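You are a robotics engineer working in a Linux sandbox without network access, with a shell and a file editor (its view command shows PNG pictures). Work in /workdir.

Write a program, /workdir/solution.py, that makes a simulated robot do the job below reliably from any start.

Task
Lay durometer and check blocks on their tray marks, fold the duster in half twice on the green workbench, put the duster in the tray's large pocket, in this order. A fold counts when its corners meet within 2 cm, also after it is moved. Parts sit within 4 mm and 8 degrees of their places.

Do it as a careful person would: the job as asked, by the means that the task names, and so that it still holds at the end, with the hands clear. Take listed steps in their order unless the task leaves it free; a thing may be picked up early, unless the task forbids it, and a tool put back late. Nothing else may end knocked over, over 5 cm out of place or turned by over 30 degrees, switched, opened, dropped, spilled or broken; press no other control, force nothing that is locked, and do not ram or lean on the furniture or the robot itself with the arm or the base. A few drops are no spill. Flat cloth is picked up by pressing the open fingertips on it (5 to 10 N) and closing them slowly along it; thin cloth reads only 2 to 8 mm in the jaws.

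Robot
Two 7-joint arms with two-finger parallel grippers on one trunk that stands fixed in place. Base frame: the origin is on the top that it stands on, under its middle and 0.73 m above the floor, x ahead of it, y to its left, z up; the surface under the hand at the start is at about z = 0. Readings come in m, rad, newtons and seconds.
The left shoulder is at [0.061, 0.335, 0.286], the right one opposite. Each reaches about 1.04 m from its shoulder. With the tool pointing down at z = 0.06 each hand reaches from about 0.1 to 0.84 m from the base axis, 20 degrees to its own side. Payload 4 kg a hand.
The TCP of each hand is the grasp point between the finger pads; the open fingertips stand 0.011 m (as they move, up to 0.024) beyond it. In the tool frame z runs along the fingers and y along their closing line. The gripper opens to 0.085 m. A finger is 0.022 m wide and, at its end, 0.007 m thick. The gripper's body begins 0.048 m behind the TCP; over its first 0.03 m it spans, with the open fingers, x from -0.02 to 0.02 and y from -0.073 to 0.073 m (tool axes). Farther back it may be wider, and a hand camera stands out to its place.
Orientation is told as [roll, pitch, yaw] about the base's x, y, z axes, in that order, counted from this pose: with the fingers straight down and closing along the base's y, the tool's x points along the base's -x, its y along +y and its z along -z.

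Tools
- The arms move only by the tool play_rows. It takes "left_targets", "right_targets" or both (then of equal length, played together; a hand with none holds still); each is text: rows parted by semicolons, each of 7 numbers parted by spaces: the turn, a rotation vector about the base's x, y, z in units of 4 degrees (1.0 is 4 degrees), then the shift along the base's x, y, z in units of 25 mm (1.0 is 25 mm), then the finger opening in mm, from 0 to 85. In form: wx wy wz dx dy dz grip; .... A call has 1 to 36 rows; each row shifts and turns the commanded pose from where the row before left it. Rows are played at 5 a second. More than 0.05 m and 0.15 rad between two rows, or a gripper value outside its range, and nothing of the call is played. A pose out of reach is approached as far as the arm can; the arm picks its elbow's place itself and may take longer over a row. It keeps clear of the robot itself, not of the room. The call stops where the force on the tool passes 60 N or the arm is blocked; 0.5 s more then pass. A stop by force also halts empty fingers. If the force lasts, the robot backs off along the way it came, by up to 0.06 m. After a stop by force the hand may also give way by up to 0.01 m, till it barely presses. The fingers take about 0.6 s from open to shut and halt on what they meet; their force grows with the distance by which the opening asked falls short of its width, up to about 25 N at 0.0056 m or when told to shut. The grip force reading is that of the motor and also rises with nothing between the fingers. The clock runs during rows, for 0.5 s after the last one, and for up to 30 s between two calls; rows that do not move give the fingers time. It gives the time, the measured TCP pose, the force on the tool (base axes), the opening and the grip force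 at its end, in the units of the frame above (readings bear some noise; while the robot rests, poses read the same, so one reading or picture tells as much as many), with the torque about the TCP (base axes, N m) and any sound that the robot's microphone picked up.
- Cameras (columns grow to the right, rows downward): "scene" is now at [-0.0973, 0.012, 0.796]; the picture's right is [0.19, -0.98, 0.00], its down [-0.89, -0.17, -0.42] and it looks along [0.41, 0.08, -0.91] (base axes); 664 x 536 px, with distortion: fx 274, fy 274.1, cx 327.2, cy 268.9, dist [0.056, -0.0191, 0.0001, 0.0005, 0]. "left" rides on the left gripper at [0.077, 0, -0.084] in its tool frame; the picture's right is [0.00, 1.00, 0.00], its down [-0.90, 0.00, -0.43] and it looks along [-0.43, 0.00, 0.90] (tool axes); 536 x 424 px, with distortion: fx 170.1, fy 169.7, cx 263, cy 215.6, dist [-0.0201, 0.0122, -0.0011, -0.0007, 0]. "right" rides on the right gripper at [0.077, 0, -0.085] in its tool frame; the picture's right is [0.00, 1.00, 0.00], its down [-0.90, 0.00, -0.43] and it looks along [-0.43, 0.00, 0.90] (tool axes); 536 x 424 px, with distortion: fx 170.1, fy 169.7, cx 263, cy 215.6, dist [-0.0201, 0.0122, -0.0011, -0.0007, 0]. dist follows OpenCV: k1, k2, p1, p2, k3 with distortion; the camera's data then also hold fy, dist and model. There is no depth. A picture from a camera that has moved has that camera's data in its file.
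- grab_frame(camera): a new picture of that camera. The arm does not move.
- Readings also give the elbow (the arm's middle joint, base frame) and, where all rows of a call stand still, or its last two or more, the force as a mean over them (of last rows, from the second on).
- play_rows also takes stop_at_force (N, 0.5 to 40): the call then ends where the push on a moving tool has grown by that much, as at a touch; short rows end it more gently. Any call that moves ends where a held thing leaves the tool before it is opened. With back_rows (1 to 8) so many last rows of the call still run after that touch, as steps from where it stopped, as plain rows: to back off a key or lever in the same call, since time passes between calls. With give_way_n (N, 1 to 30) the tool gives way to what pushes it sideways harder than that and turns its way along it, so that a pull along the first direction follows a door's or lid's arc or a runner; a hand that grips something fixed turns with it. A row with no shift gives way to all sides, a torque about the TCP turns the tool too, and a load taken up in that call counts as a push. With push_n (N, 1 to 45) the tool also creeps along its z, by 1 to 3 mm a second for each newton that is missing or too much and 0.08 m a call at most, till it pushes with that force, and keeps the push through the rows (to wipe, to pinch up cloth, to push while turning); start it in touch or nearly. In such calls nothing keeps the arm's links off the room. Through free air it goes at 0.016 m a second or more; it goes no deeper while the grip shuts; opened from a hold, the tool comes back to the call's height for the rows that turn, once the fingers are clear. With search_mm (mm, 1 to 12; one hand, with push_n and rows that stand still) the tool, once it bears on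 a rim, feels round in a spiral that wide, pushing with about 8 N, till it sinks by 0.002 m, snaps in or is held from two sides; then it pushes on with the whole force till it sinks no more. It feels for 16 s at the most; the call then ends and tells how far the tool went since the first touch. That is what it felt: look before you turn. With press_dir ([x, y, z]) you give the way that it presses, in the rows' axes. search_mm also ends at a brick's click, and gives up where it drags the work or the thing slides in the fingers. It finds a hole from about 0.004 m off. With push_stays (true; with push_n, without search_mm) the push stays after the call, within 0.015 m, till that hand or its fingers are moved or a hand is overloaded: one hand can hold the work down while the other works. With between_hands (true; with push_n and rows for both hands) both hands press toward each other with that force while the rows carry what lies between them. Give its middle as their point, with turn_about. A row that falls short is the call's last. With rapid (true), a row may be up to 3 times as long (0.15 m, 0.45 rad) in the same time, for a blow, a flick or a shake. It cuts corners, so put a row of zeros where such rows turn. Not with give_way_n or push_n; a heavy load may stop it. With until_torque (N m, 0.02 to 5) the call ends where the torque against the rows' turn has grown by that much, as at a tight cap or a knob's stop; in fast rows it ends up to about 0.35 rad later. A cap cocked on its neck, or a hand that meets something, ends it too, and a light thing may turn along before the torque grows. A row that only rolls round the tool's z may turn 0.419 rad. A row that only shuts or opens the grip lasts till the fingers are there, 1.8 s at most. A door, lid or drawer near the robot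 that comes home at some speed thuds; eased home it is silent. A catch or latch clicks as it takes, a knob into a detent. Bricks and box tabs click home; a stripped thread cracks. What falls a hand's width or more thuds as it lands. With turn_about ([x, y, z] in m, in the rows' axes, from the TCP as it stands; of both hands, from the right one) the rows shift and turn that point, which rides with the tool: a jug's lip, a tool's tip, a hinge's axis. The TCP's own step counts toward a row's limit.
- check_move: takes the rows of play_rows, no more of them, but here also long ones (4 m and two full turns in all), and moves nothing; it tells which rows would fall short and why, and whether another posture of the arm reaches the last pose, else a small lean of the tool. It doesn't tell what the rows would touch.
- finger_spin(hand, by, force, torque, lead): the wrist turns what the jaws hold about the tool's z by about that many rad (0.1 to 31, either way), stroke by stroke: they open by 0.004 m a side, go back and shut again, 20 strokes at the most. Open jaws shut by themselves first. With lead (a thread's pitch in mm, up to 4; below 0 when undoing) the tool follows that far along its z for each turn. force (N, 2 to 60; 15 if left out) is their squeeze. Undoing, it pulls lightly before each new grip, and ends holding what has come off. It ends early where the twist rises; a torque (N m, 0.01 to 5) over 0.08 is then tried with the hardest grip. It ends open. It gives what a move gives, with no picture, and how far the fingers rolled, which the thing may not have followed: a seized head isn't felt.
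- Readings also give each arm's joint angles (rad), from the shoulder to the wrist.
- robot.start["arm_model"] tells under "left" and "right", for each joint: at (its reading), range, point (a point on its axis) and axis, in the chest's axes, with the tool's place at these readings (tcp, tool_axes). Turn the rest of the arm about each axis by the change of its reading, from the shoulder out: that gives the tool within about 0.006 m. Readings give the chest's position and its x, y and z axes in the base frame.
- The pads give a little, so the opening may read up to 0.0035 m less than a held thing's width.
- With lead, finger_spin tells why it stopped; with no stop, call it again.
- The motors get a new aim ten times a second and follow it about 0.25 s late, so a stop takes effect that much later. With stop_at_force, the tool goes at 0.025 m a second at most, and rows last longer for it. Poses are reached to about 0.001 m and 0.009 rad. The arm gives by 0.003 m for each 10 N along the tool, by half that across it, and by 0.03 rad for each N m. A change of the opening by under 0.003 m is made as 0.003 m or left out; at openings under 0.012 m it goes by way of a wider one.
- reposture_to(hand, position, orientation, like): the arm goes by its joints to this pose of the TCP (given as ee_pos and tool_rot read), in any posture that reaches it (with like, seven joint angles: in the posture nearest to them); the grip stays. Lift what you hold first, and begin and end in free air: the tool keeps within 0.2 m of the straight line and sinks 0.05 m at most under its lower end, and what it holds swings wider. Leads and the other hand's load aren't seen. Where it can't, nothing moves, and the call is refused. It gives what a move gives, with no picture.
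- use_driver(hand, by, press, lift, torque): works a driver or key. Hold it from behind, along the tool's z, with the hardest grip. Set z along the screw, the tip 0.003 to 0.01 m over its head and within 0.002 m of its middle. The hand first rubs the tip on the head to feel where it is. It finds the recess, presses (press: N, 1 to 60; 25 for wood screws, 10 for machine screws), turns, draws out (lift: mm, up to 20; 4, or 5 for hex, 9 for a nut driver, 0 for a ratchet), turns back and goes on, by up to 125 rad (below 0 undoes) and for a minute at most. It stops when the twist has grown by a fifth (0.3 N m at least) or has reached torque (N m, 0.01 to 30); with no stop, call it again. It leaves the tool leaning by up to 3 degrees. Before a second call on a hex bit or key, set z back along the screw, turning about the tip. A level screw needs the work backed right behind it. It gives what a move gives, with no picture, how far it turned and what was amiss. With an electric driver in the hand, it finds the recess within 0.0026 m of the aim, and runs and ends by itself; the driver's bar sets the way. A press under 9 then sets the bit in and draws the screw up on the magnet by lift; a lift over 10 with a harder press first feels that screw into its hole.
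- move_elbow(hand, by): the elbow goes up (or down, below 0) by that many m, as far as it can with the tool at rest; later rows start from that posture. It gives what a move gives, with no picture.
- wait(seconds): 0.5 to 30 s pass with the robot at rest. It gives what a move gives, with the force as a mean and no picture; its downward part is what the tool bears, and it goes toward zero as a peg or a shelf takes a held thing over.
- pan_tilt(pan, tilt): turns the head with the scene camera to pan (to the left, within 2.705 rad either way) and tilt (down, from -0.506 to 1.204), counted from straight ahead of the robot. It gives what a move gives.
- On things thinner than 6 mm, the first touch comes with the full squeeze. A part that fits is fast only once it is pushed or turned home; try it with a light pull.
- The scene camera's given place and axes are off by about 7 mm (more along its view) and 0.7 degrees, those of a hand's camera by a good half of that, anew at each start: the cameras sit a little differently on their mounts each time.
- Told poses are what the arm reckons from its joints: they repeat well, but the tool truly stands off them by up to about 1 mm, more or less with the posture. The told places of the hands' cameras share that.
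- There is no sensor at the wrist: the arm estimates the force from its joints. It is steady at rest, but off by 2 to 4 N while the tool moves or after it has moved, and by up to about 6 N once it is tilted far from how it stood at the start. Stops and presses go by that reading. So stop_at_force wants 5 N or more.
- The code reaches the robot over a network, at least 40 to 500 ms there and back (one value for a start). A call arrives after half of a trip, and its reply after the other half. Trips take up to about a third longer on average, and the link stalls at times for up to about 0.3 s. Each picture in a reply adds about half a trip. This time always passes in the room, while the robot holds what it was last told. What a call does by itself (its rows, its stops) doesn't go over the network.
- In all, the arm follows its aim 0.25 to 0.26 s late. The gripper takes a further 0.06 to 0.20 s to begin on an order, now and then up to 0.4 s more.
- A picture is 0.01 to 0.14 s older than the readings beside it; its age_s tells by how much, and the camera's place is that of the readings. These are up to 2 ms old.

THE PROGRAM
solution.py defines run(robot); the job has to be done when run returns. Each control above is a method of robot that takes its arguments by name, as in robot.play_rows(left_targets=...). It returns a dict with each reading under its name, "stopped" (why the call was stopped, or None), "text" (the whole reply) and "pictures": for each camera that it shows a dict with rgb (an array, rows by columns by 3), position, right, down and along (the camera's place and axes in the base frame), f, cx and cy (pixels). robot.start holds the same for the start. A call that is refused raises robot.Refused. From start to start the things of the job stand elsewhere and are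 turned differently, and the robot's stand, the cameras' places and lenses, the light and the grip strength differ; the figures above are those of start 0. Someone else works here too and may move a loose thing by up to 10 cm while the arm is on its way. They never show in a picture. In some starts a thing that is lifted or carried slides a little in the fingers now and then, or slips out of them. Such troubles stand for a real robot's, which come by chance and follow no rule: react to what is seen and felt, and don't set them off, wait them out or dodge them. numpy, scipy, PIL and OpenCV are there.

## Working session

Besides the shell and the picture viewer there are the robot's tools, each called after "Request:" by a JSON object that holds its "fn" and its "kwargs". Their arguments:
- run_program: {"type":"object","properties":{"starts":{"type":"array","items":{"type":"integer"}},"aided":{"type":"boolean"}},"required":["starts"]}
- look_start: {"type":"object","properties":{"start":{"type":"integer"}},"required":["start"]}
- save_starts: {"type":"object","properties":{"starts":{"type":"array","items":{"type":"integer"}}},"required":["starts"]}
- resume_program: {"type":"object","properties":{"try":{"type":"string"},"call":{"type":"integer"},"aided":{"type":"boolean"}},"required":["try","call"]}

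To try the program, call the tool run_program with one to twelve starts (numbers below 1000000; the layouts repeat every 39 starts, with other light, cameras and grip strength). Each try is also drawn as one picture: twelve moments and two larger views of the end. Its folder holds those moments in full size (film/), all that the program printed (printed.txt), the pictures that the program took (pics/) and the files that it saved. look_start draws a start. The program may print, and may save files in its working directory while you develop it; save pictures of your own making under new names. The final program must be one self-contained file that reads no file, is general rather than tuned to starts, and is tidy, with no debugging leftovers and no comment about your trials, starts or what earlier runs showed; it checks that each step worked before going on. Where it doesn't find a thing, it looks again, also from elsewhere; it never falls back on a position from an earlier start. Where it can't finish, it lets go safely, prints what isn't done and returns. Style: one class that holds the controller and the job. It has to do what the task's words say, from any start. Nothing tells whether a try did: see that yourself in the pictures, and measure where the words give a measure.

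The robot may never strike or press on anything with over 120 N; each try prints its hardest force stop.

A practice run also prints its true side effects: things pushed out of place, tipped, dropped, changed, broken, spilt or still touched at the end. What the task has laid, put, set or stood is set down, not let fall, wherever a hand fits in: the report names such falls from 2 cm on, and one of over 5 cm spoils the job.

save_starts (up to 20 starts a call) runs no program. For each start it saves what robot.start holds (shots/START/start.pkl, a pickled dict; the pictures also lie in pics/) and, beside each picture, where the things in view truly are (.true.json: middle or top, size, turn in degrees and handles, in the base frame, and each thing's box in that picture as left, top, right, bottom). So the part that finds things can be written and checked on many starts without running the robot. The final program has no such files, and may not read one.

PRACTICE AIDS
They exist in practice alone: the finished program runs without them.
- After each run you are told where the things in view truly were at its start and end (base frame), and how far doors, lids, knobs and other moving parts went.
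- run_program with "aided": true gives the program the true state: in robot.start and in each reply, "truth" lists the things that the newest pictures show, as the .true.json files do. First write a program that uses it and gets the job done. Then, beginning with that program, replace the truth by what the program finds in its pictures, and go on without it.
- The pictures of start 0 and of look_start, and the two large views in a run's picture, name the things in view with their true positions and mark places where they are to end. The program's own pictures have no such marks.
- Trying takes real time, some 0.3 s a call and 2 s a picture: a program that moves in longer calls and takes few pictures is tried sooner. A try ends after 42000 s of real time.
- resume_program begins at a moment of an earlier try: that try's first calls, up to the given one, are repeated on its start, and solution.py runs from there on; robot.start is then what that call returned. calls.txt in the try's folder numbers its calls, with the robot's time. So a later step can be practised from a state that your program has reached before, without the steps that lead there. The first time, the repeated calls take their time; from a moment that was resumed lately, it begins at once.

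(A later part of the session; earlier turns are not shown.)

```bash
cd /workdir; cat src/e_parts.py
```

```text
    def survey(self):
        """Finds the bench, the tray, the duster and, roughly, the parts."""
        view = self.view("scene", self.robot.start["pictures"]["scene"], self.gains["scene"])
        self.find_bench(view)
        self.find_marks(view)
        self.find_heap(view)
        for name in SHAPES:
            for point in self.candidates(view, name)[:1]:
                self.places[name] = Place(point, 0.0, 0.0)

    def views(self, hand, points):
        """Pictures of the bench, from the head and then from the hand above each of the points."""
        yield self.look("scene")
        for point in points:
            yield self.look_at(hand, point, 0.24, ahead=0.03)
            yield self.look("scene")

    def find_marks(self, view):
        if not self.find_tray(view):
            points = [SHOULDER["left"][:2] + 0.4 * towards(angle) for angle in (-0.2, -0.8, 0.3)]
            if not any(self.find_tray(view) for view in self.views("left", points)):
                raise Setback("the tray was not found")

    # ----------------------------------------------------------------- parts

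    def search(self, name):
        """Finds a part and measures it from close by. If nothing looks as it should, its rough place will do."""
        points = [SHOULDER["right"][:2] + r * towards(angle) for r, angle in
                  ((0.25, -0.6), (0.4, 0.0), (0.3, 0.9), (0.58, 0.8), (0.42, -0.5))]
        tried, last = [], [self.places[name].point] if name in self.places else []
        for view in self.views("right", points):
            self.find_heap(view)
            for point in self.candidates(view, name)[:2] + last:
                earlier = sum(distance(point, other) < 0.03 for other in tried)
                if earlier < 3:
                    tried.append(point)
                    hand = self.nearest_hand(point)
                    yaw = self.easy_yaw(hand, point) + 1.2 * (-1) ** earlier if earlier else None
                    place = self.measure(hand, name, Place(point, 0.0, self.support(point)), yaw)
                    if place:
                        return place
        mark = self.in_tray(MARKS[name])
        for point, shape in [(mark, None)] + [(point, ASKEW[name]) for point in last + [mark] + tried]:
            place = self.measure(self.nearest_hand(point), name, Place(point, 0.0, self.support(point), shape))
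            if place:
                return place
        raise Setback("it was not found")

    def nearest_hand(self, point):
        return "left" if self.radius("left", point) < 0.6 else "right"

    def measure(self, hand, name, place, yaw=None):
        """The part's place as seen from right above it, followed if it has moved."""
        for _ in range(3):
            self.sight = self.look_at(hand, place.point, place.base + 0.085, yaw)
            seen = self.part(self.sight, name, place)
            if seen is None or outside(seen.point, self.bench) > 0:
                return None
            settled = distance(seen.point, place.point) < 0.025 and self.support(seen.point) == seen.base
            place = self.places[name] = seen._replace(base=self.support(seen.point))
            if settled:
                return place
        return None

    def grasp_pose(self, place, grasp):
        """Where the TCP is when the fingers hold the part."""
        shape = place.shape
        tilt = grasp.pitch * normal(towards(grasp.yaw))
        height = (shape.grip_height if grasp.final else 0.004) + 0.011 * abs(math.sin(grasp.pitch))
        middle = at(place.point + shape.grip_along * towards(place.angle), place.base + height + 0.005)
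        return middle - attitude(grasp.yaw, tilt)[:, 2] * (tip_depth(1000 * grasp.width) - 0.005), tilt

    def grasps(self, name, place):
        """The ways to take the part, best first. A final one lets the left hand lay it on its mark."""
        shape, askew = place.shape, place.shape is ASKEW[name]
        plan = plan_view(self.sight, place.point, 0.06, place.base + 0.015, 0.001)
        things = coloured(plan, "orange", *(BLOCKS if name == "durometer" else ("teal", *set(BLOCKS) - {name})))
        for wall, middle in ((self.tray_outline(), -0.004), (self.pocket_outline(), 0.004)):
            things |= np.abs(outside(plan.grid, wall) - middle) < 0.006
        middle, options = place.point + shape.grip_along * towards(place.angle), []
        for hand in HANDS:
            for quarter in np.arange(0, 4, 2 if name == "durometer" else 0.25 if askew else 1):
                yaw = self.yaw_for(hand, middle, place.angle + quarter * PI / 2, 2 * PI)
                width, local = shape.length if quarter % 2 else shape.width, np.abs((plan.grid - middle) @ frame(yaw).T)
                crowded = things[(local[..., 0] < 0.014) & (local[..., 1] > 0.017) & (local[..., 1] < width / 2 + 0.019)].mean()
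                axis = normal(towards(yaw))
                pitch = max((self.lean(hand, at(middle, z), axis) @ axis for z in (0.03, 0.09)), key=abs)
                pitch = min(pitch, STEEPEST - shape.tipping * (width == shape.width))
                final = hand == "left" and pitch == 0 and quarter % 2 == 0 and shape is SHAPES[name] and place.base < FOAM
                cost = 2 * abs(pitch) + (0.4 * quarter if final else 1.0) + 6 * crowded
                cost += 1.5 * (width != shape.width) + shape.tipping * (quarter > 0)
                cost += 100 * self.strain(hand, at(middle, 0.03), pitch * axis) + 0.05 * abs(yaw - self.pose(hand)[3])
                cost += 3 * max(0.0, abs(yaw - self.easy_yaw(hand, middle)) - 2.2)
                cost += 3 * (distance(middle, SHOULDER[HANDS[hand == "left"]]) < 0.22)
                options.append((cost, Grasp(hand, yaw, pitch, width, final)))
        return [grasp for _, grasp in sorted(options)]

    def pick(self, name, place, choice):
        """Takes the part and lifts it a little. If the fingers meet something or close otherwise than they should, it is held askew."""
        for _ in range(3):
            grasp = self.grasps(name, place)[choice]
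            hand, before = grasp.hand, place
            place = self.measure(hand, name, place, grasp.yaw)
            if place is None:
                raise Setback("it was lost from sight")
            change = wrap(place.angle - before.angle)
            if distance(place.point, before.point) < 0.012 and abs(change) < 0.2 and place.shape == before.shape:
                break
        else:
            raise Setback("it does not lie still")
        grasp = grasp._replace(yaw=grasp.yaw + change)
        goal, tilt = self.grasp_pose(place, grasp)
        opening = 1000 * grasp.width + (16 if hand in self.calibrated else 26)
        if not self.move({hand: [way(goal + 0.05 * UP, grasp.yaw, opening, tilt), way(goal + 0.024 * UP, tilt=tilt)]}):
            raise Setback("the hand does not get to it")
        arrived = self.move({hand: way(goal, tilt=tilt)}, stop_at_force=12)
        self.move({hand: way(grip=0)})
        if not 0.015 < self.width(hand) < 0.048:
            raise Setback("the fingers missed it")
        pose = self.pose(hand)
        offset = np.array([(place.point - pose[:2]) @ towards(pose[3]), place.base - pose[2]])
        hold = Hold(hand, name, place.shape, grasp.width, grasp.pitch, offset, wrap(round((place.angle - grasp.yaw) / (PI / 2)) * PI / 2))
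        if not arrived or not self.holds(hold) or place.shape is ASKEW[name]:
            hold = hold._replace(shape=ASKEW[name], offset=np.array([offset[0], -pose[2]]))
        self.hold = hold
        self.move({hand: way(pose[:3] + 0.03 * UP, tilt=tilt)}, step=0.02)
        self.check_hold(hold)
        return hold, grasp.final and hold.shape is SHAPES[name]

    def holds(self, hold):
        if hold.shape is ASKEW[hold.name]:
            return self.width(hold.hand) > 0.015
        return abs(self.width(hold.hand) - hold.width) < 0.004

    def check_hold(self, hold):
        if not self.holds(hold):
            raise Setback("it is not in the fingers")

    def held_at(self, hold, point, base, yaw):
        """The waypoint that brings the held part's underside to this point and height."""
        return way(at(point - hold.offset[0] * towards(yaw), base - hold.offset[1]), yaw, None, hold.pitch * normal(towards(yaw)))

    def route(self, hand, name, start, goal):
        """The corner of a short way for a part that leads over nothing else, whether it does lead over the duster, and its cost."""
        margin = SHAPES[name].radius + 0.015
        vias = np.stack(np.meshgrid(np.arange(0.14, 0.6, 0.03), np.arange(-0.5, 0.5, 0.03)), -1).reshape(-1, 2)
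        vias = np.vstack([(start + goal) / 2, vias[outside(vias, self.bench) < -0.04]])
        parts = np.linspace(0, 1, 12)[:, None, None]
        points = np.concatenate([start + parts * (vias - start), vias + parts * (goal - vias)])
        radii = self.radius(hand, points)
        inner, outer = min(0.28, *self.radius(hand, [start, goal])), max(0.66, *self.radius(hand, [start, goal]))
        barred = (radii < inner - 0.005) | (radii > outer + 0.005) | (distance(points, POSTS[0]) < 0.16)
        over = np.clip(margin - outside(points, self.heap), 0, None).max(0) if self.heap is not None else 0 * vias[:, 0]
        costs = distance(start, vias) + distance(vias, goal) + 10 * barred.any(0) + 10 * np.minimum(over, 0.06)
        for other in set(self.places) - {name}:
            costs += 4 * np.clip(margin + SHAPES[other].radius - distance(points, self.places[other].point), 0, None).max(0)
        best = np.argmin(costs)
        return vias[best], over[best] > 0.01, costs[best]

    def headroom(self, point):
        return CARRY + POCKET_FLOOR * (outside(point, self.tray_outline()) < 0.06)

    def carry(self, hold, goal, yaw):
        """Carries the held part low over the bench."""
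        hand, now = hold.hand, self.pose(hold.hand)
        start = now[:2] + hold.offset[0] * towards(now[3])
        via, over_heap, _ = self.route(hand, hold.name, start, goal)
        share = distance(start, via) / max(distance(start, via) + distance(via, goal), 1e-6)
        middle = self.easy_yaw(hand, via) + (1 - share) * self.twist(hand) + share * (yaw - self.easy_yaw(hand, goal))
        stations = [(start, now[3])] + self.line(hand, start, via, now[3], middle) + self.line(hand, via, goal, middle, yaw)
        path = []
        for point, turn in stations[:-1]:
            position, _, _, tilt = self.held_at(hold, point, 0.085 if over_heap else self.headroom(point), turn)
            path.append(way(position, turn, None, tilt if self.strain(hand, position, tilt) == 0 else None))
        arrived = self.move({hand: path + [self.held_at(hold, goal, self.headroom(goal), yaw)]}, step=0.04, hold=1)
        self.check_hold(hold)
        if not arrived:
            raise Setback("the hand did not get there")

    def free_spot(self, hold, for_hand):
        """A clear spot on the bench that both hands reach, and the yaw to set the part down with."""
        size, start = hold.shape.radius, self.position(hold.hand)[:2]
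        spots = np.stack(np.meshgrid(np.arange(0.16, 0.56, 0.03), np.arange(-0.33, 0.4, 0.03)), -1).reshape(-1, 2)
        room = [outside(spots, self.tray_outline()) - 0.03, -outside(spots, self.bench) - 0.025]
        room += [distance(spots, post) - 0.15 for post in POSTS]
        room += [distance(spots, place.point) - SHAPES[name].radius - 0.025 for name, place in self.places.items() if name != hold.name]
        room += [outside(spots, self.heap) - 0.025] if self.heap is not None else []
        costs = 30 * np.clip(size - np.min(room, axis=0), 0, None) + distance(spots, start)
        for hand, reach in ((hold.hand, 0.63), (for_hand, 0.58)):
            costs += 20 * np.clip(np.abs(self.radius(hand, spots) - (reach + 0.3) / 2) - (reach - 0.3) / 2, 0, None)
        spot = min(spots[np.argsort(costs)[:25]], key=lambda spot: costs[distance(spots, spot).argmin()]
                   + self.route(hold.hand, hold.name, start, spot)[2] - distance(spot, start)
                   + self.route(for_hand, hold.name, spot, self.in_tray(MARKS[hold.name]))[2])

        def bother(yaw):
            position, _, _, tilt = self.held_at(hold, spot, 0.02, yaw)
            awkward = abs(wrap(yaw + hold.turn - self.easy_yaw(for_hand, spot)))
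            return abs(yaw - self.pose(hold.hand)[3]) + 5 * max(0.0, awkward - 1.6) + 200 * self.strain(hold.hand, position, tilt)

        return spot, min(self.easy_yaw(hold.hand, spot) + np.linspace(-2.2, 2.2, 45), key=bother)

    def lower(self, hold, point, base, yaw):
        """Lowers the held part until it bears on something, and tells at what height that was."""
        self.move({hold.hand: self.held_at(hold, point, base + 0.014, yaw)}, hold=1)
        self.check_hold(hold)
        doubt = RIM if hold.shape is ASKEW[hold.name] else 0.002
        self.move({hold.hand: self.held_at(hold, point, base - doubt, yaw)}, stop_at_force=8, step=0.003)
        return self.position(hold.hand)[2] + hold.offset[1]

    def let_go(self, hand):
        pose, self.hold = self.pose(hand), None
        opening = min(85.0, max(20.0, 1000 * self.width(hand) + 11))
        self.move({hand: [way(grip=opening), way(pose[:3] + 0.05 * UP, tilt=pose[4:])]}, step=0.03)

    def hand_over(self, hold):
        """Sets the part down where the left hand can take it. A tumbled block is tipped onto its next face."""
        tipped, tipping = hold, hold.shape.tipping * (hold.width == hold.shape.width)
        if tipping:
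            middle = frame(tipping) @ (hold.offset + (0.0, hold.shape.height / 2))
            tipped = hold._replace(pitch=hold.pitch + tipping, offset=middle - (0.0, 0.0175))
        spot, yaw = self.free_spot(tipped, "left")
        self.carry(hold, spot, yaw)
        self.lower(tipped, spot, 0.0, yaw)
        self.let_go(hold.hand)
        self.places[hold.name] = Place(spot, yaw + hold.turn * (not tipping), 0.0, SHAPES[hold.name])

    def insert(self, hold, feel):
        """Lays the held part into the recess of its mark."""
        hand, name = hold.hand, hold.name
        for _ in range(3):
            point = self.in_tray(MARKS[name])
            yaw = self.yaw_for(hand, point, self.tray.angle - hold.turn, 2 * PI)
            self.carry(hold, point + (CAMERA_OFFSET + hold.offset[0]) * towards(yaw), yaw)
            view = self.look(hand)
            mark = self.mark(view, name, point)
            if mark is None:
                self.find_marks(self.look("scene"))
                continue
            self.note_mark(name, mark)
            if distance(mark.point, point) < 0.02:
                break
        else:
            raise Setback("its mark was not found")
        yaw += wrap(mark.angle - hold.turn - yaw)
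        self.move({hand: self.held_at(hold, mark.point, self.headroom(mark.point), yaw)})
        base = self.lower(hold, mark.point, RECESS_FLOOR, yaw)
        if base > RECESS_FLOOR + 0.004 and feel:
            self.move({hand: way()}, push_n=10, search_mm=5)
            base = self.position(hand)[2] + hold.offset[1]
        if base > RECESS_FLOOR + 0.004:
            raise Setback("it does not go into its recess")
        self.let_go(hand)
        self.places[name] = mark

    def seated(self, name):
        """Whether the part lies on the floor of its recess."""
        mark = self.places[name]
        place = self.part(self.look_at("left", mark.point, mark.base + 0.085, self.yaw_for("left", mark.point, mark.angle)), name, mark)
        return (place is not None and place.shape == SHAPES[name]
                and distance(place.point, mark.point) < 0.003 and abs(wrap(place.angle - mark.angle)) < 0.1)

    def find_tray_by_parts(self):
        """Finds the tray anew, by the parts that lie in it."""
        point = self.in_tray(MARKS["yellow"])
        view = self.look_at("left", point, 0.13, self.yaw_for("left", point, self.tray.angle + PI / 2))
        places = {name: self.part(view, name, Place(self.in_tray(MARKS[name]), 0.0, RECESS_FLOOR)) for name in ("durometer", "blue")}
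        if all(places.values()):
            row = places["blue"].point - places["durometer"].point
            if abs(np.linalg.norm(row) - distance(MARKS["blue"], MARKS["durometer"])) < 0.006:
                self.note_mark("blue", Place(places["blue"].point, heading(row), RECESS_FLOOR))

    def lay(self, name):
        """Takes one part to its mark."""
        place, insertions, mishaps = None, 0, 0
        for _ in range(16):
            try:
                place = place or self.search(name)
                rough = mishaps > 2 and mishaps % 2
                place = place._replace(shape=ASKEW[name]) if rough else place
                handy = name == BLOCKS[-1] or name in BLOCKS and 0.3 < self.radius("right", place.point) < 0.56
                if handy and "right" not in self.calibrated and mishaps < 2 and place.shape is BLOCK:
                    self.calibrate("right", place.point, place.base + BLOCK.height)
                hold, final = self.pick(name, place, (mishaps // 2 - rough) % 3)
                if not final:
                    self.hand_over(hold)
                    place, mishaps = self.places[name], 0
                    continue
                insertions += 1
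                self.insert(hold, feel=insertions > 1)
                if self.seated(name):
                    return
                raise Setback("it does not sit in its recess")
            except TROUBLES as setback:
                print("%s: %s" % (name, setback))
                mishaps += self.hold is None
                place = self.places[name] if self.recover() else None
        raise Setback("the %s is not on its mark" % name)

    def recover(self):
        """Frees the fingers. True if they held a part, which now stands on the bench."""
        hold = self.hold
        if hold and self.holds(hold):
            try:
                self.hand_over(hold)
                return True
            except Setback:
                pose = self.pose(hold.hand)
                if self.holds(hold):
                    self.move({hold.hand: way(at(pose, -hold.offset[1]), tilt=pose[4:])}, stop_at_force=8)
        if hold:
            self.places[hold.name] = Place(self.position(hold.hand)[:2], 0.0, 0.0)
        for hand in HANDS:
            if self.position(hand)[2] < 0.07 or self.grip[hand] == 0:
                self.let_go(hand)
        return False

    def lay_parts(self):
        for _ in range(3):
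            self.calibrate("left", self.in_tray(MARKS["red"]), RECESS_FLOOR)
            if "left" in self.calibrated:
                break
            self.find_marks(self.look("left"))
        self.find_tray(self.look("left"))
        for name in SHAPES:
            self.lay(name)
        for name in SHAPES:
            if not self.seated(name):
                self.lay(name)
```

```bash
cd /workdir; cat src/f_cloth.py src/g_unfold.py
```

```text
    # ----------------------------------------------------- seeing the duster

    def outline(self, view, near, reach, step):
        """The points along the edge of the duster, as far as it shows on the bench, in order."""
        plan = plan_view(view, near, reach, 0.001, step)
        tray = np.vstack([self.tray_outline(), along_ray(view, self.tray_outline(), RIM, 0.0)])
        red, green, blue = np.moveaxis(plan.rgb, -1, 0)
        cloth = ((green < 0.78 * red) & (red > 0.12) | (blue < 0.6 * green) & (red > 0.5)) & plan.seen
        cloth &= (outside(plan.grid, tray) > 4 * step) & (outside(plan.grid, self.bench) < 0.1)
        orange = coloured(plan, "orange", "yellow")
        for patch in patches(plan, opened(plan, cloth, step), 0.001):
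            if orange[patch].mean() > 0.5:
                return contour(plan, patch)
        raise Setback("it is not in sight")

    def outline_in_tray(self, view):
        """The outline of the duster where it lies on the tray's wood, which is less pure in colour. None if it doesn't."""
        plan = plan_view(view, self.in_tray(POCKET), 0.2, 0.015, 0.0015)
        red, green, blue = np.moveaxis(cv2.blur(plan.rgb, (3, 3)), -1, 0)
        cloth = opened(plan, (blue < 0.32 * red) & (green < 0.78 * red) & (red > 0.5), 0.003)
        for patch in patches(plan, opened(plan, closed(plan, cloth, 0.006), 0.009), 0.004):
            if outside(plan.grid[patch], self.pocket_outline()).min() < -0.06:
                return contour(plan, patch)
        return None

    def whole_outline(self):
        return self.outline(self.look("scene"), (0.35, self.bench[:, 1].mean()), (0.36, 0.62), 0.003)

    def sheet(self, near, height=0.29):
        """The duster as the right hand sees it from above."""
        for _ in range(3):
            edge = self.outline(self.look_at("right", near, height, PI, 0.057), near, 0.32, 0.0015)
            middle = (edge.min(0) + edge.max(0)) / 2
            if distance(middle, near) < 0.04:
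                break
            near = middle
        return sheet_of(edge)

    def locate(self):
        self.travel(self.parking(*HANDS))
        edge = self.outline_in_tray(self.look("scene"))
        if edge is not None:
            self.fetch(edge)
        return self.sheet(self.whole_outline().mean(0))

    def corner_yaw(self, hand, corner):
        return self.yaw_for(hand, corner.tip, heading(corner.inward) + (PI if hand == "right" else -PI) / 2, 2 * PI)

    def examine(self, guesses):
        """Looks at a corner from right above it with each of the hands."""
        corners = {}
        for _ in range(3):
            self.travel({hand: self.viewpoint(hand, guess.tip, 0.1, self.corner_yaw(hand, guess)) for hand, guess in guesses.items()})
            for hand, guess in guesses.items():
                corner = corner_of(self.outline(self.look(hand), guess.tip, 0.15, 0.001), guess.tip, guess.inward)
                if corner is None:
                    raise Setback("its corner is not where it was expected")
                corners[hand] = corner if corner.inward @ guess.inward > 0.85 else corner._replace(inward=guess.inward)
            guesses = {hand: corners[hand] for hand, guess in guesses.items() if distance(corners[hand].tip, guess.tip) > 0.035}
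            if not guesses:
                return corners
        raise Setback("it does not lie still")

    # --------------------------------------------------- fingers on the cloth

    def jaws(self, hand, pinch, opening, height):
        """The waypoint with the fingertips at this height and the inner finger on its anchor. The closing line stays level."""
        tilt = self.lean(hand, at(pinch.anchor + pinch.outward * pinch.opening / 4000, 0.02), normal(towards(pinch.yaw)))
        axes = attitude(pinch.yaw, tilt)
        height += self.support(pinch.anchor) + np.abs(axes[2, :2]) @ (FINGERTIP + (0.0, opening / 2000))
        tips = at(pinch.anchor + pinch.outward * opening / 2000, height)
        return way(tips - axes[:, 2] * tip_depth(opening), pinch.yaw, opening, tilt)

    def press(self, pinches, above, start=None):
        """Sets the fingertips on the cloth, and tells the heights to aim at for a steady pressure."""
        self.move({hand: [self.jaws(hand, pinch, pinch.opening if start is None else start, height) for height in (above, min(above, 0.01), -0.001)]
                   for hand, pinch in pinches.items()}, step=[0.045, 0.03, 0.006], hold=1)
        if self.state["stopped"] or any(distance(self.position(hand), self.aim[hand]) > 0.008 for hand in pinches):
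            raise Setback("the fingers did not get onto it")
        return {hand: self.position(hand)[2] - self.aim[hand][2] - 0.004 for hand in pinches}

    def gather(self, pinches, heights):
        """Closes the pressing fingers, so that a pleat rises between them."""
        self.move({hand: [self.jaws(hand, pinch, opening, heights[hand]) for opening in np.linspace(pinch.opening, 14, 8)]
                   + [self.jaws(hand, pinch, 0, heights[hand] + 0.001)] for hand, pinch in pinches.items()}, pressing=True, hold=2)

    def has_cloth(self, hand):
        return self.grip[hand] == 0 and self.width(hand) > 0.0007

    def check_cloth(self, *hands):
        if not all(self.has_cloth(hand) for hand in hands):
            raise Setback("it is not in the fingers")

    def take_corners(self, guesses, doubled=False):
        """Pinches a corner with each of the hands. It does so again where the hold is thin, or is of both layers of a doubled duster."""
        styles = dict.fromkeys(guesses, (0.056, NIP))
        for last in (False, True):
            pinches = {hand: Pinch(corner.tip + styles[hand][0] * corner.inward, -corner.inward, self.corner_yaw(hand, corner), styles[hand][1])
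                       for hand, corner in self.examine({hand: guesses[hand] for hand in styles}).items()}
            self.gather(pinches, self.press(pinches, 0.04))
            styles = {hand: (0.064, NIP) for hand in pinches if self.width(hand) < 0.0013}
            styles.update({hand: (0.059, TOP) for hand in pinches if doubled and self.width(hand) > 0.0023})
            if last or not styles:
                break
            self.spread({hand: pinches[hand] for hand in styles})
        self.check_cloth(*guesses)

    def spread(self, pinches):
        """Opens the fingers while they press on the cloth, which smooths the pleat between them, and lifts them."""
        heights = self.press(pinches, 0.002, 0.0)
        count = round(max(pinch.opening for pinch in pinches.values()) / 6)
        self.move({hand: [self.jaws(hand, pinch, opening, heights[hand]) for opening in np.linspace(14, pinch.opening, count)]
                   for hand, pinch in pinches.items()}, pressing=True, hold=2)
        for _ in range(2):
            if self.move({hand: [self.jaws(hand, pinch, pinch.opening, height) for height in (0.012, 0.06)] for hand, pinch in pinches.items()}):
                break

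    def unhand(self, *hands, opening=22.0):
        """Opens the fingers where they are and lifts them off."""
        poses = {hand: self.pose(hand) for hand in hands}
        self.move({hand: [way(grip=opening)] + [way(pose[:3] + rise * UP, tilt=pose[4:]) for rise in (0.003, 0.015, 0.07)]
                   for hand, pose in poses.items()}, step=0.03)

    def fingertips(self, hand):
        pose = self.pose(hand)
        return pose[:3] + attitude(pose[3], pose[4:])[:, 2] * tip_depth(1000 * self.width(hand))

    def held(self, points, height, yaws=None):
        """Waypoints for hands that hold the cloth, with the fingertips over these points."""
        goals = {}
        for hand, point in points.items():
            tilt = self.lean(hand, at(point, height + tip_depth(0)))
            goals[hand] = way(at(point, height) - attitude(0.0, tilt)[:, 2] * tip_depth(0), yaws and yaws[hand], None, tilt)
        return goals

    def convey(self, *stations, step=0.035, **options):
        """Takes the cloth through the stations, and checks that it is still held."""
        self.move({hand: [station[hand] for station in stations] for hand in stations[0]}, step=step, **options)
        if self.state["stopped"]:
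            raise Setback("the hands were stopped")
        self.check_cloth(*stations[0])

    def abreast(self, x, y, span):
        return {"left": np.array([x, y + span / 2]), "right": np.array([x, y - span / 2])}

    def span(self):
        return distance(self.fingertips("left"), self.fingertips("right"))

    def tauten(self, most):
        """Draws the hands apart until the cloth between them is taut, and tells at what distance it just hangs slack."""
        apart = at(unit((self.position("left") - self.position("right"))[:2]), 0.0) * (most - self.span()) / 2
        self.move({hand: way(self.position(hand) + sense * apart, tilt=self.pose(hand)[4:]) for hand, sense in zip(HANDS, (1, -1))},
                  step=0.0025, stop_at_force=6)
        self.check_cloth(*HANDS)
        return self.span() - 0.006

    def hang(self, y, span, height, yaws=None):
        """Lifts the duster clear of the bench, with the hands side by side."""
        self.convey(self.held({hand: self.fingertips(hand)[:2] for hand in HANDS}, 0.06), self.held(self.abreast(0.42, y, span), height, yaws))

    def over_edge(self, y, span, length):
        """Stations that draw the hanging duster in over the bench's far edge, so that no corner tucks itself under."""
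        return [self.held(self.abreast(self.far_edge + ahead, y, span), height)
                for ahead, height in ((0.04, length + 0.05), (0.04, 0.8 * length - 0.01), (-0.08, 0.55 * length))]

    def put_down(self):
        """Lays whatever the hands still hold of the duster on the bench, and frees them."""
        holders = [hand for hand in HANDS if self.has_cloth(hand)]
        idle = [hand for hand in HANDS if hand not in holders]
        if idle:
            self.unhand(*idle, opening=50.0)
            self.travel(self.parking(*idle))
        if holders:
            points = self.abreast(0.32, self.workplace(), min(self.span() - 0.02, 0.24) if len(holders) == 2 else 0.0)
            points = {hand: points[hand] for hand in holders}
            height = max(self.fingertips(hand)[2] for hand in holders) + 0.05
            stations = [self.held({hand: point + (ahead, 0.0) for hand, point in points.items()}, z) for ahead, z in ((0.08, height), (0.0, 0.02))]
            self.move({hand: [way(self.position(hand) + 0.05 * UP, tilt=self.pose(hand)[4:])] + [station[hand] for station in stations]
                       for hand in holders}, step=0.035)
            self.unhand(*holders, opening=50.0)

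    # ------------------------------------------------------------- unfolding

    def workplace(self):
        """The line beside the tray along which the duster is spread and folded."""
        return min(self.tray_side() - 0.205, -0.03)

    def bother(self, hand, spot):
        """How hard it is for the hand to pinch here; from 1 on it can't."""
        return (30 * self.strain(hand, at(spot, 0.02), LEVEL) + (distance(spot, POSTS[0]) < 0.16) + (spot[0] > self.far_edge - 0.04)
                + (outside(spot, self.tray_outline()) < 0.045))

    def fetch(self, edge):
        """Lifts the duster out of the tray's pocket and lays it on the bench."""
        spots = (edge + edge.mean(0)) / 2
        spot = spots[distance(spots, self.in_tray(POCKET)).argmin()]
        pinches = {"left": Pinch(spot, LEVEL, self.yaw_for("left", spot, PI), NIP)}
        self.travel({"left": self.jaws("left", pinches["left"], NIP, 0.1)})
        self.gather(pinches, self.press(pinches, 0.07))
        self.convey(self.held({"left": spot}, 0.3))
        self.put_down()
        self.travel(self.parking("left"))

    def trail(self, edge, liking):
        """The right hand lifts the heap by the point of its edge that is liked best and drags it out. Gives the corner that trails."""
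        inwards = np.array([unit(edge.mean(0) - point) for point in edge])
        spots = edge + 0.025 * inwards
        best = np.argmax([like - self.bother("right", spot) for like, spot in zip(liking, spots)])
        pinches = {"right": Pinch(spots[best], LEVEL, self.yaw_for("right", spots[best], heading(inwards[best]) + PI / 2), NIP)}
        self.travel({"right": self.jaws("right", pinches["right"], NIP, 0.1), **self.parking("left")})
        self.gather(pinches, self.press(pinches, 0.07))
        start = np.array([0.36, min(self.tray_side() + 0.02, 0.12)])
        end = np.array([0.36, max(start[1] - 0.5, -0.42)])
        yaw = {"right": self.yaw_for("right", start, PI, 2 * PI)}
        self.convey(self.held({"right": spots[best]}, 0.12), self.held({"right": start}, 0.46, yaw), hold=3)
        self.convey(self.held({"right": (start + end) / 2}, 0.25), self.held({"right": end}, 0.02))
        edge = self.whole_outline()
        tip = edge[distance(edge, end).argmax()]
        return Corner(tip, unit(end - tip), 0.0, 0.0)

    def draw_out(self, edge):
        """Drags the heap out, if need be again by its end, until it is long enough for two hands."""
        liking = distance(edge, edge.mean(0))
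        for _ in range(3):
            end = self.trail(edge, liking)
            if distance(end.tip, self.fingertips("right")) > 0.275:
                return end
            self.unhand("right", opening=50.0)
            edge = self.sheet(end.tip + 0.1 * end.inward, 0.22).edge
            liking = -distance(edge, end.tip)
        raise Setback("it does not draw out")

    def drape(self, end):
        """The left hand takes the trailing corner too, and both lay the duster out. The right hand takes the corner that trails then."""
        self.take_corners({"left": end})
        left = np.array([min(self.far_edge - 0.31, 0.25), min(self.tray_side() - 0.07, 0.06)])
        self.hang(left[1] - 0.15, self.span() - 0.01, 0.34)
        span = self.tauten(0.43) - 0.004
        lag = min(0.31 - left[0], span / 2)
        line = unit((lag, -math.sqrt(span ** 2 - lag ** 2)))
        self.convey(*self.over_edge(left[1] - span / 2, span, 0.26), self.held({"left": left, "right": left + span * line}, 0.02))
        self.unhand("right", opening=40.0)
        near = left + 0.18 * (line + normal(line))
        self.travel({"right": self.viewpoint("right", near, 0.22, PI, 0.057)})
        edge = self.outline(self.look("right"), near, 0.3, 0.0015)
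        apex = edge[(edge @ normal(line) - (distance(edge, left) > SIDE - 0.01)).argmax()]
        if distance(apex, left) < 0.2:
            raise Setback("no other corner shows")
        self.take_corners({"right": Corner(apex, -normal(line), 0.0, 0.0)}, doubled=span > 0.355)

    def lay_flat(self, span=None):
        """The hands hold two corners of a side. They hang the duster up and lay it down towards the robot."""
        y, near = self.workplace(), min(self.far_edge - 0.33, 0.25)
        self.hang(y, span or 0.2, 0.35, {hand: self.yaw_for(hand, (0.35, y), sense * PI / 4, 2 * PI) for hand, sense in zip(HANDS, (1, -1))})
        span = span or self.tauten(0.256)
        self.convey(*self.over_edge(y, span, SIDE - 0.035), self.held(self.abreast(near + 0.06, y, span), 0.04),
                    self.held(self.abreast(near, y, span), 0.015))
        self.unhand(*HANDS, opening=30.0)
        return self.sheet(np.array([near + SIDE / 2 - 0.035, y]))

    def best_side(self, edge):
        """The two corners by which the duster is best taken next, if any show."""
        options = []
        for first, second, length in straight_sides(edge):
            corners = dict(zip(HANDS, (first, second) if normal(second.tip - first.tip) @ first.inward < 0 else (second, first)))
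            cost = 10 * second.blunt + 3 * (SIDE - length)
            for hand, corner in corners.items():
                twist = abs(self.corner_yaw(hand, corner) - self.easy_yaw(hand, corner.tip))
                cost += 2 * self.bother(hand, corner.tip + 0.04 * corner.inward) + 0.1 * twist + (twist > 2.2)
            options.append((cost + 2 * (corners["left"].tip[1] < corners["right"].tip[1]), corners))
        cost, corners = min(options, key=lambda option: option[0], default=(np.inf, None))
        return corners if cost < 1.4 else None

    def spread_out(self):
        """Gets the duster to lie spread and square to the bench, and gives the tips of its far corners."""
        sheet, turns = None, 0
        for _ in range(12):
            try:
                sheet = sheet or self.locate()
                tips = far_tips(sheet)
                if tips and sheet.edge[:, 0].max() < self.far_edge - 0.003:
                    return tips
                corners = self.best_side(sheet.edge) if share(sheet.edge) > 0.42 + 0.15 * min(turns, 3) else None
                if tips:
                    self.shift_sheet(tips, -0.06)
                    sheet = self.sheet(sheet.middle)
                elif corners:
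                    self.take_corners(corners, doubled=share(sheet.edge) < 0.6)
                    sheet, turns = self.lay_flat(min(self.span() - 0.003, 0.25) if self.span() > 0.24 else None), turns + 1
                else:
                    self.drape(self.draw_out(sheet.edge))
                    sheet, turns = self.lay_flat(), 0
            except TROUBLES as setback:
                print("duster: %s" % setback)
                self.put_down()
                sheet = None
        raise Setback("the duster is not spread out")
```

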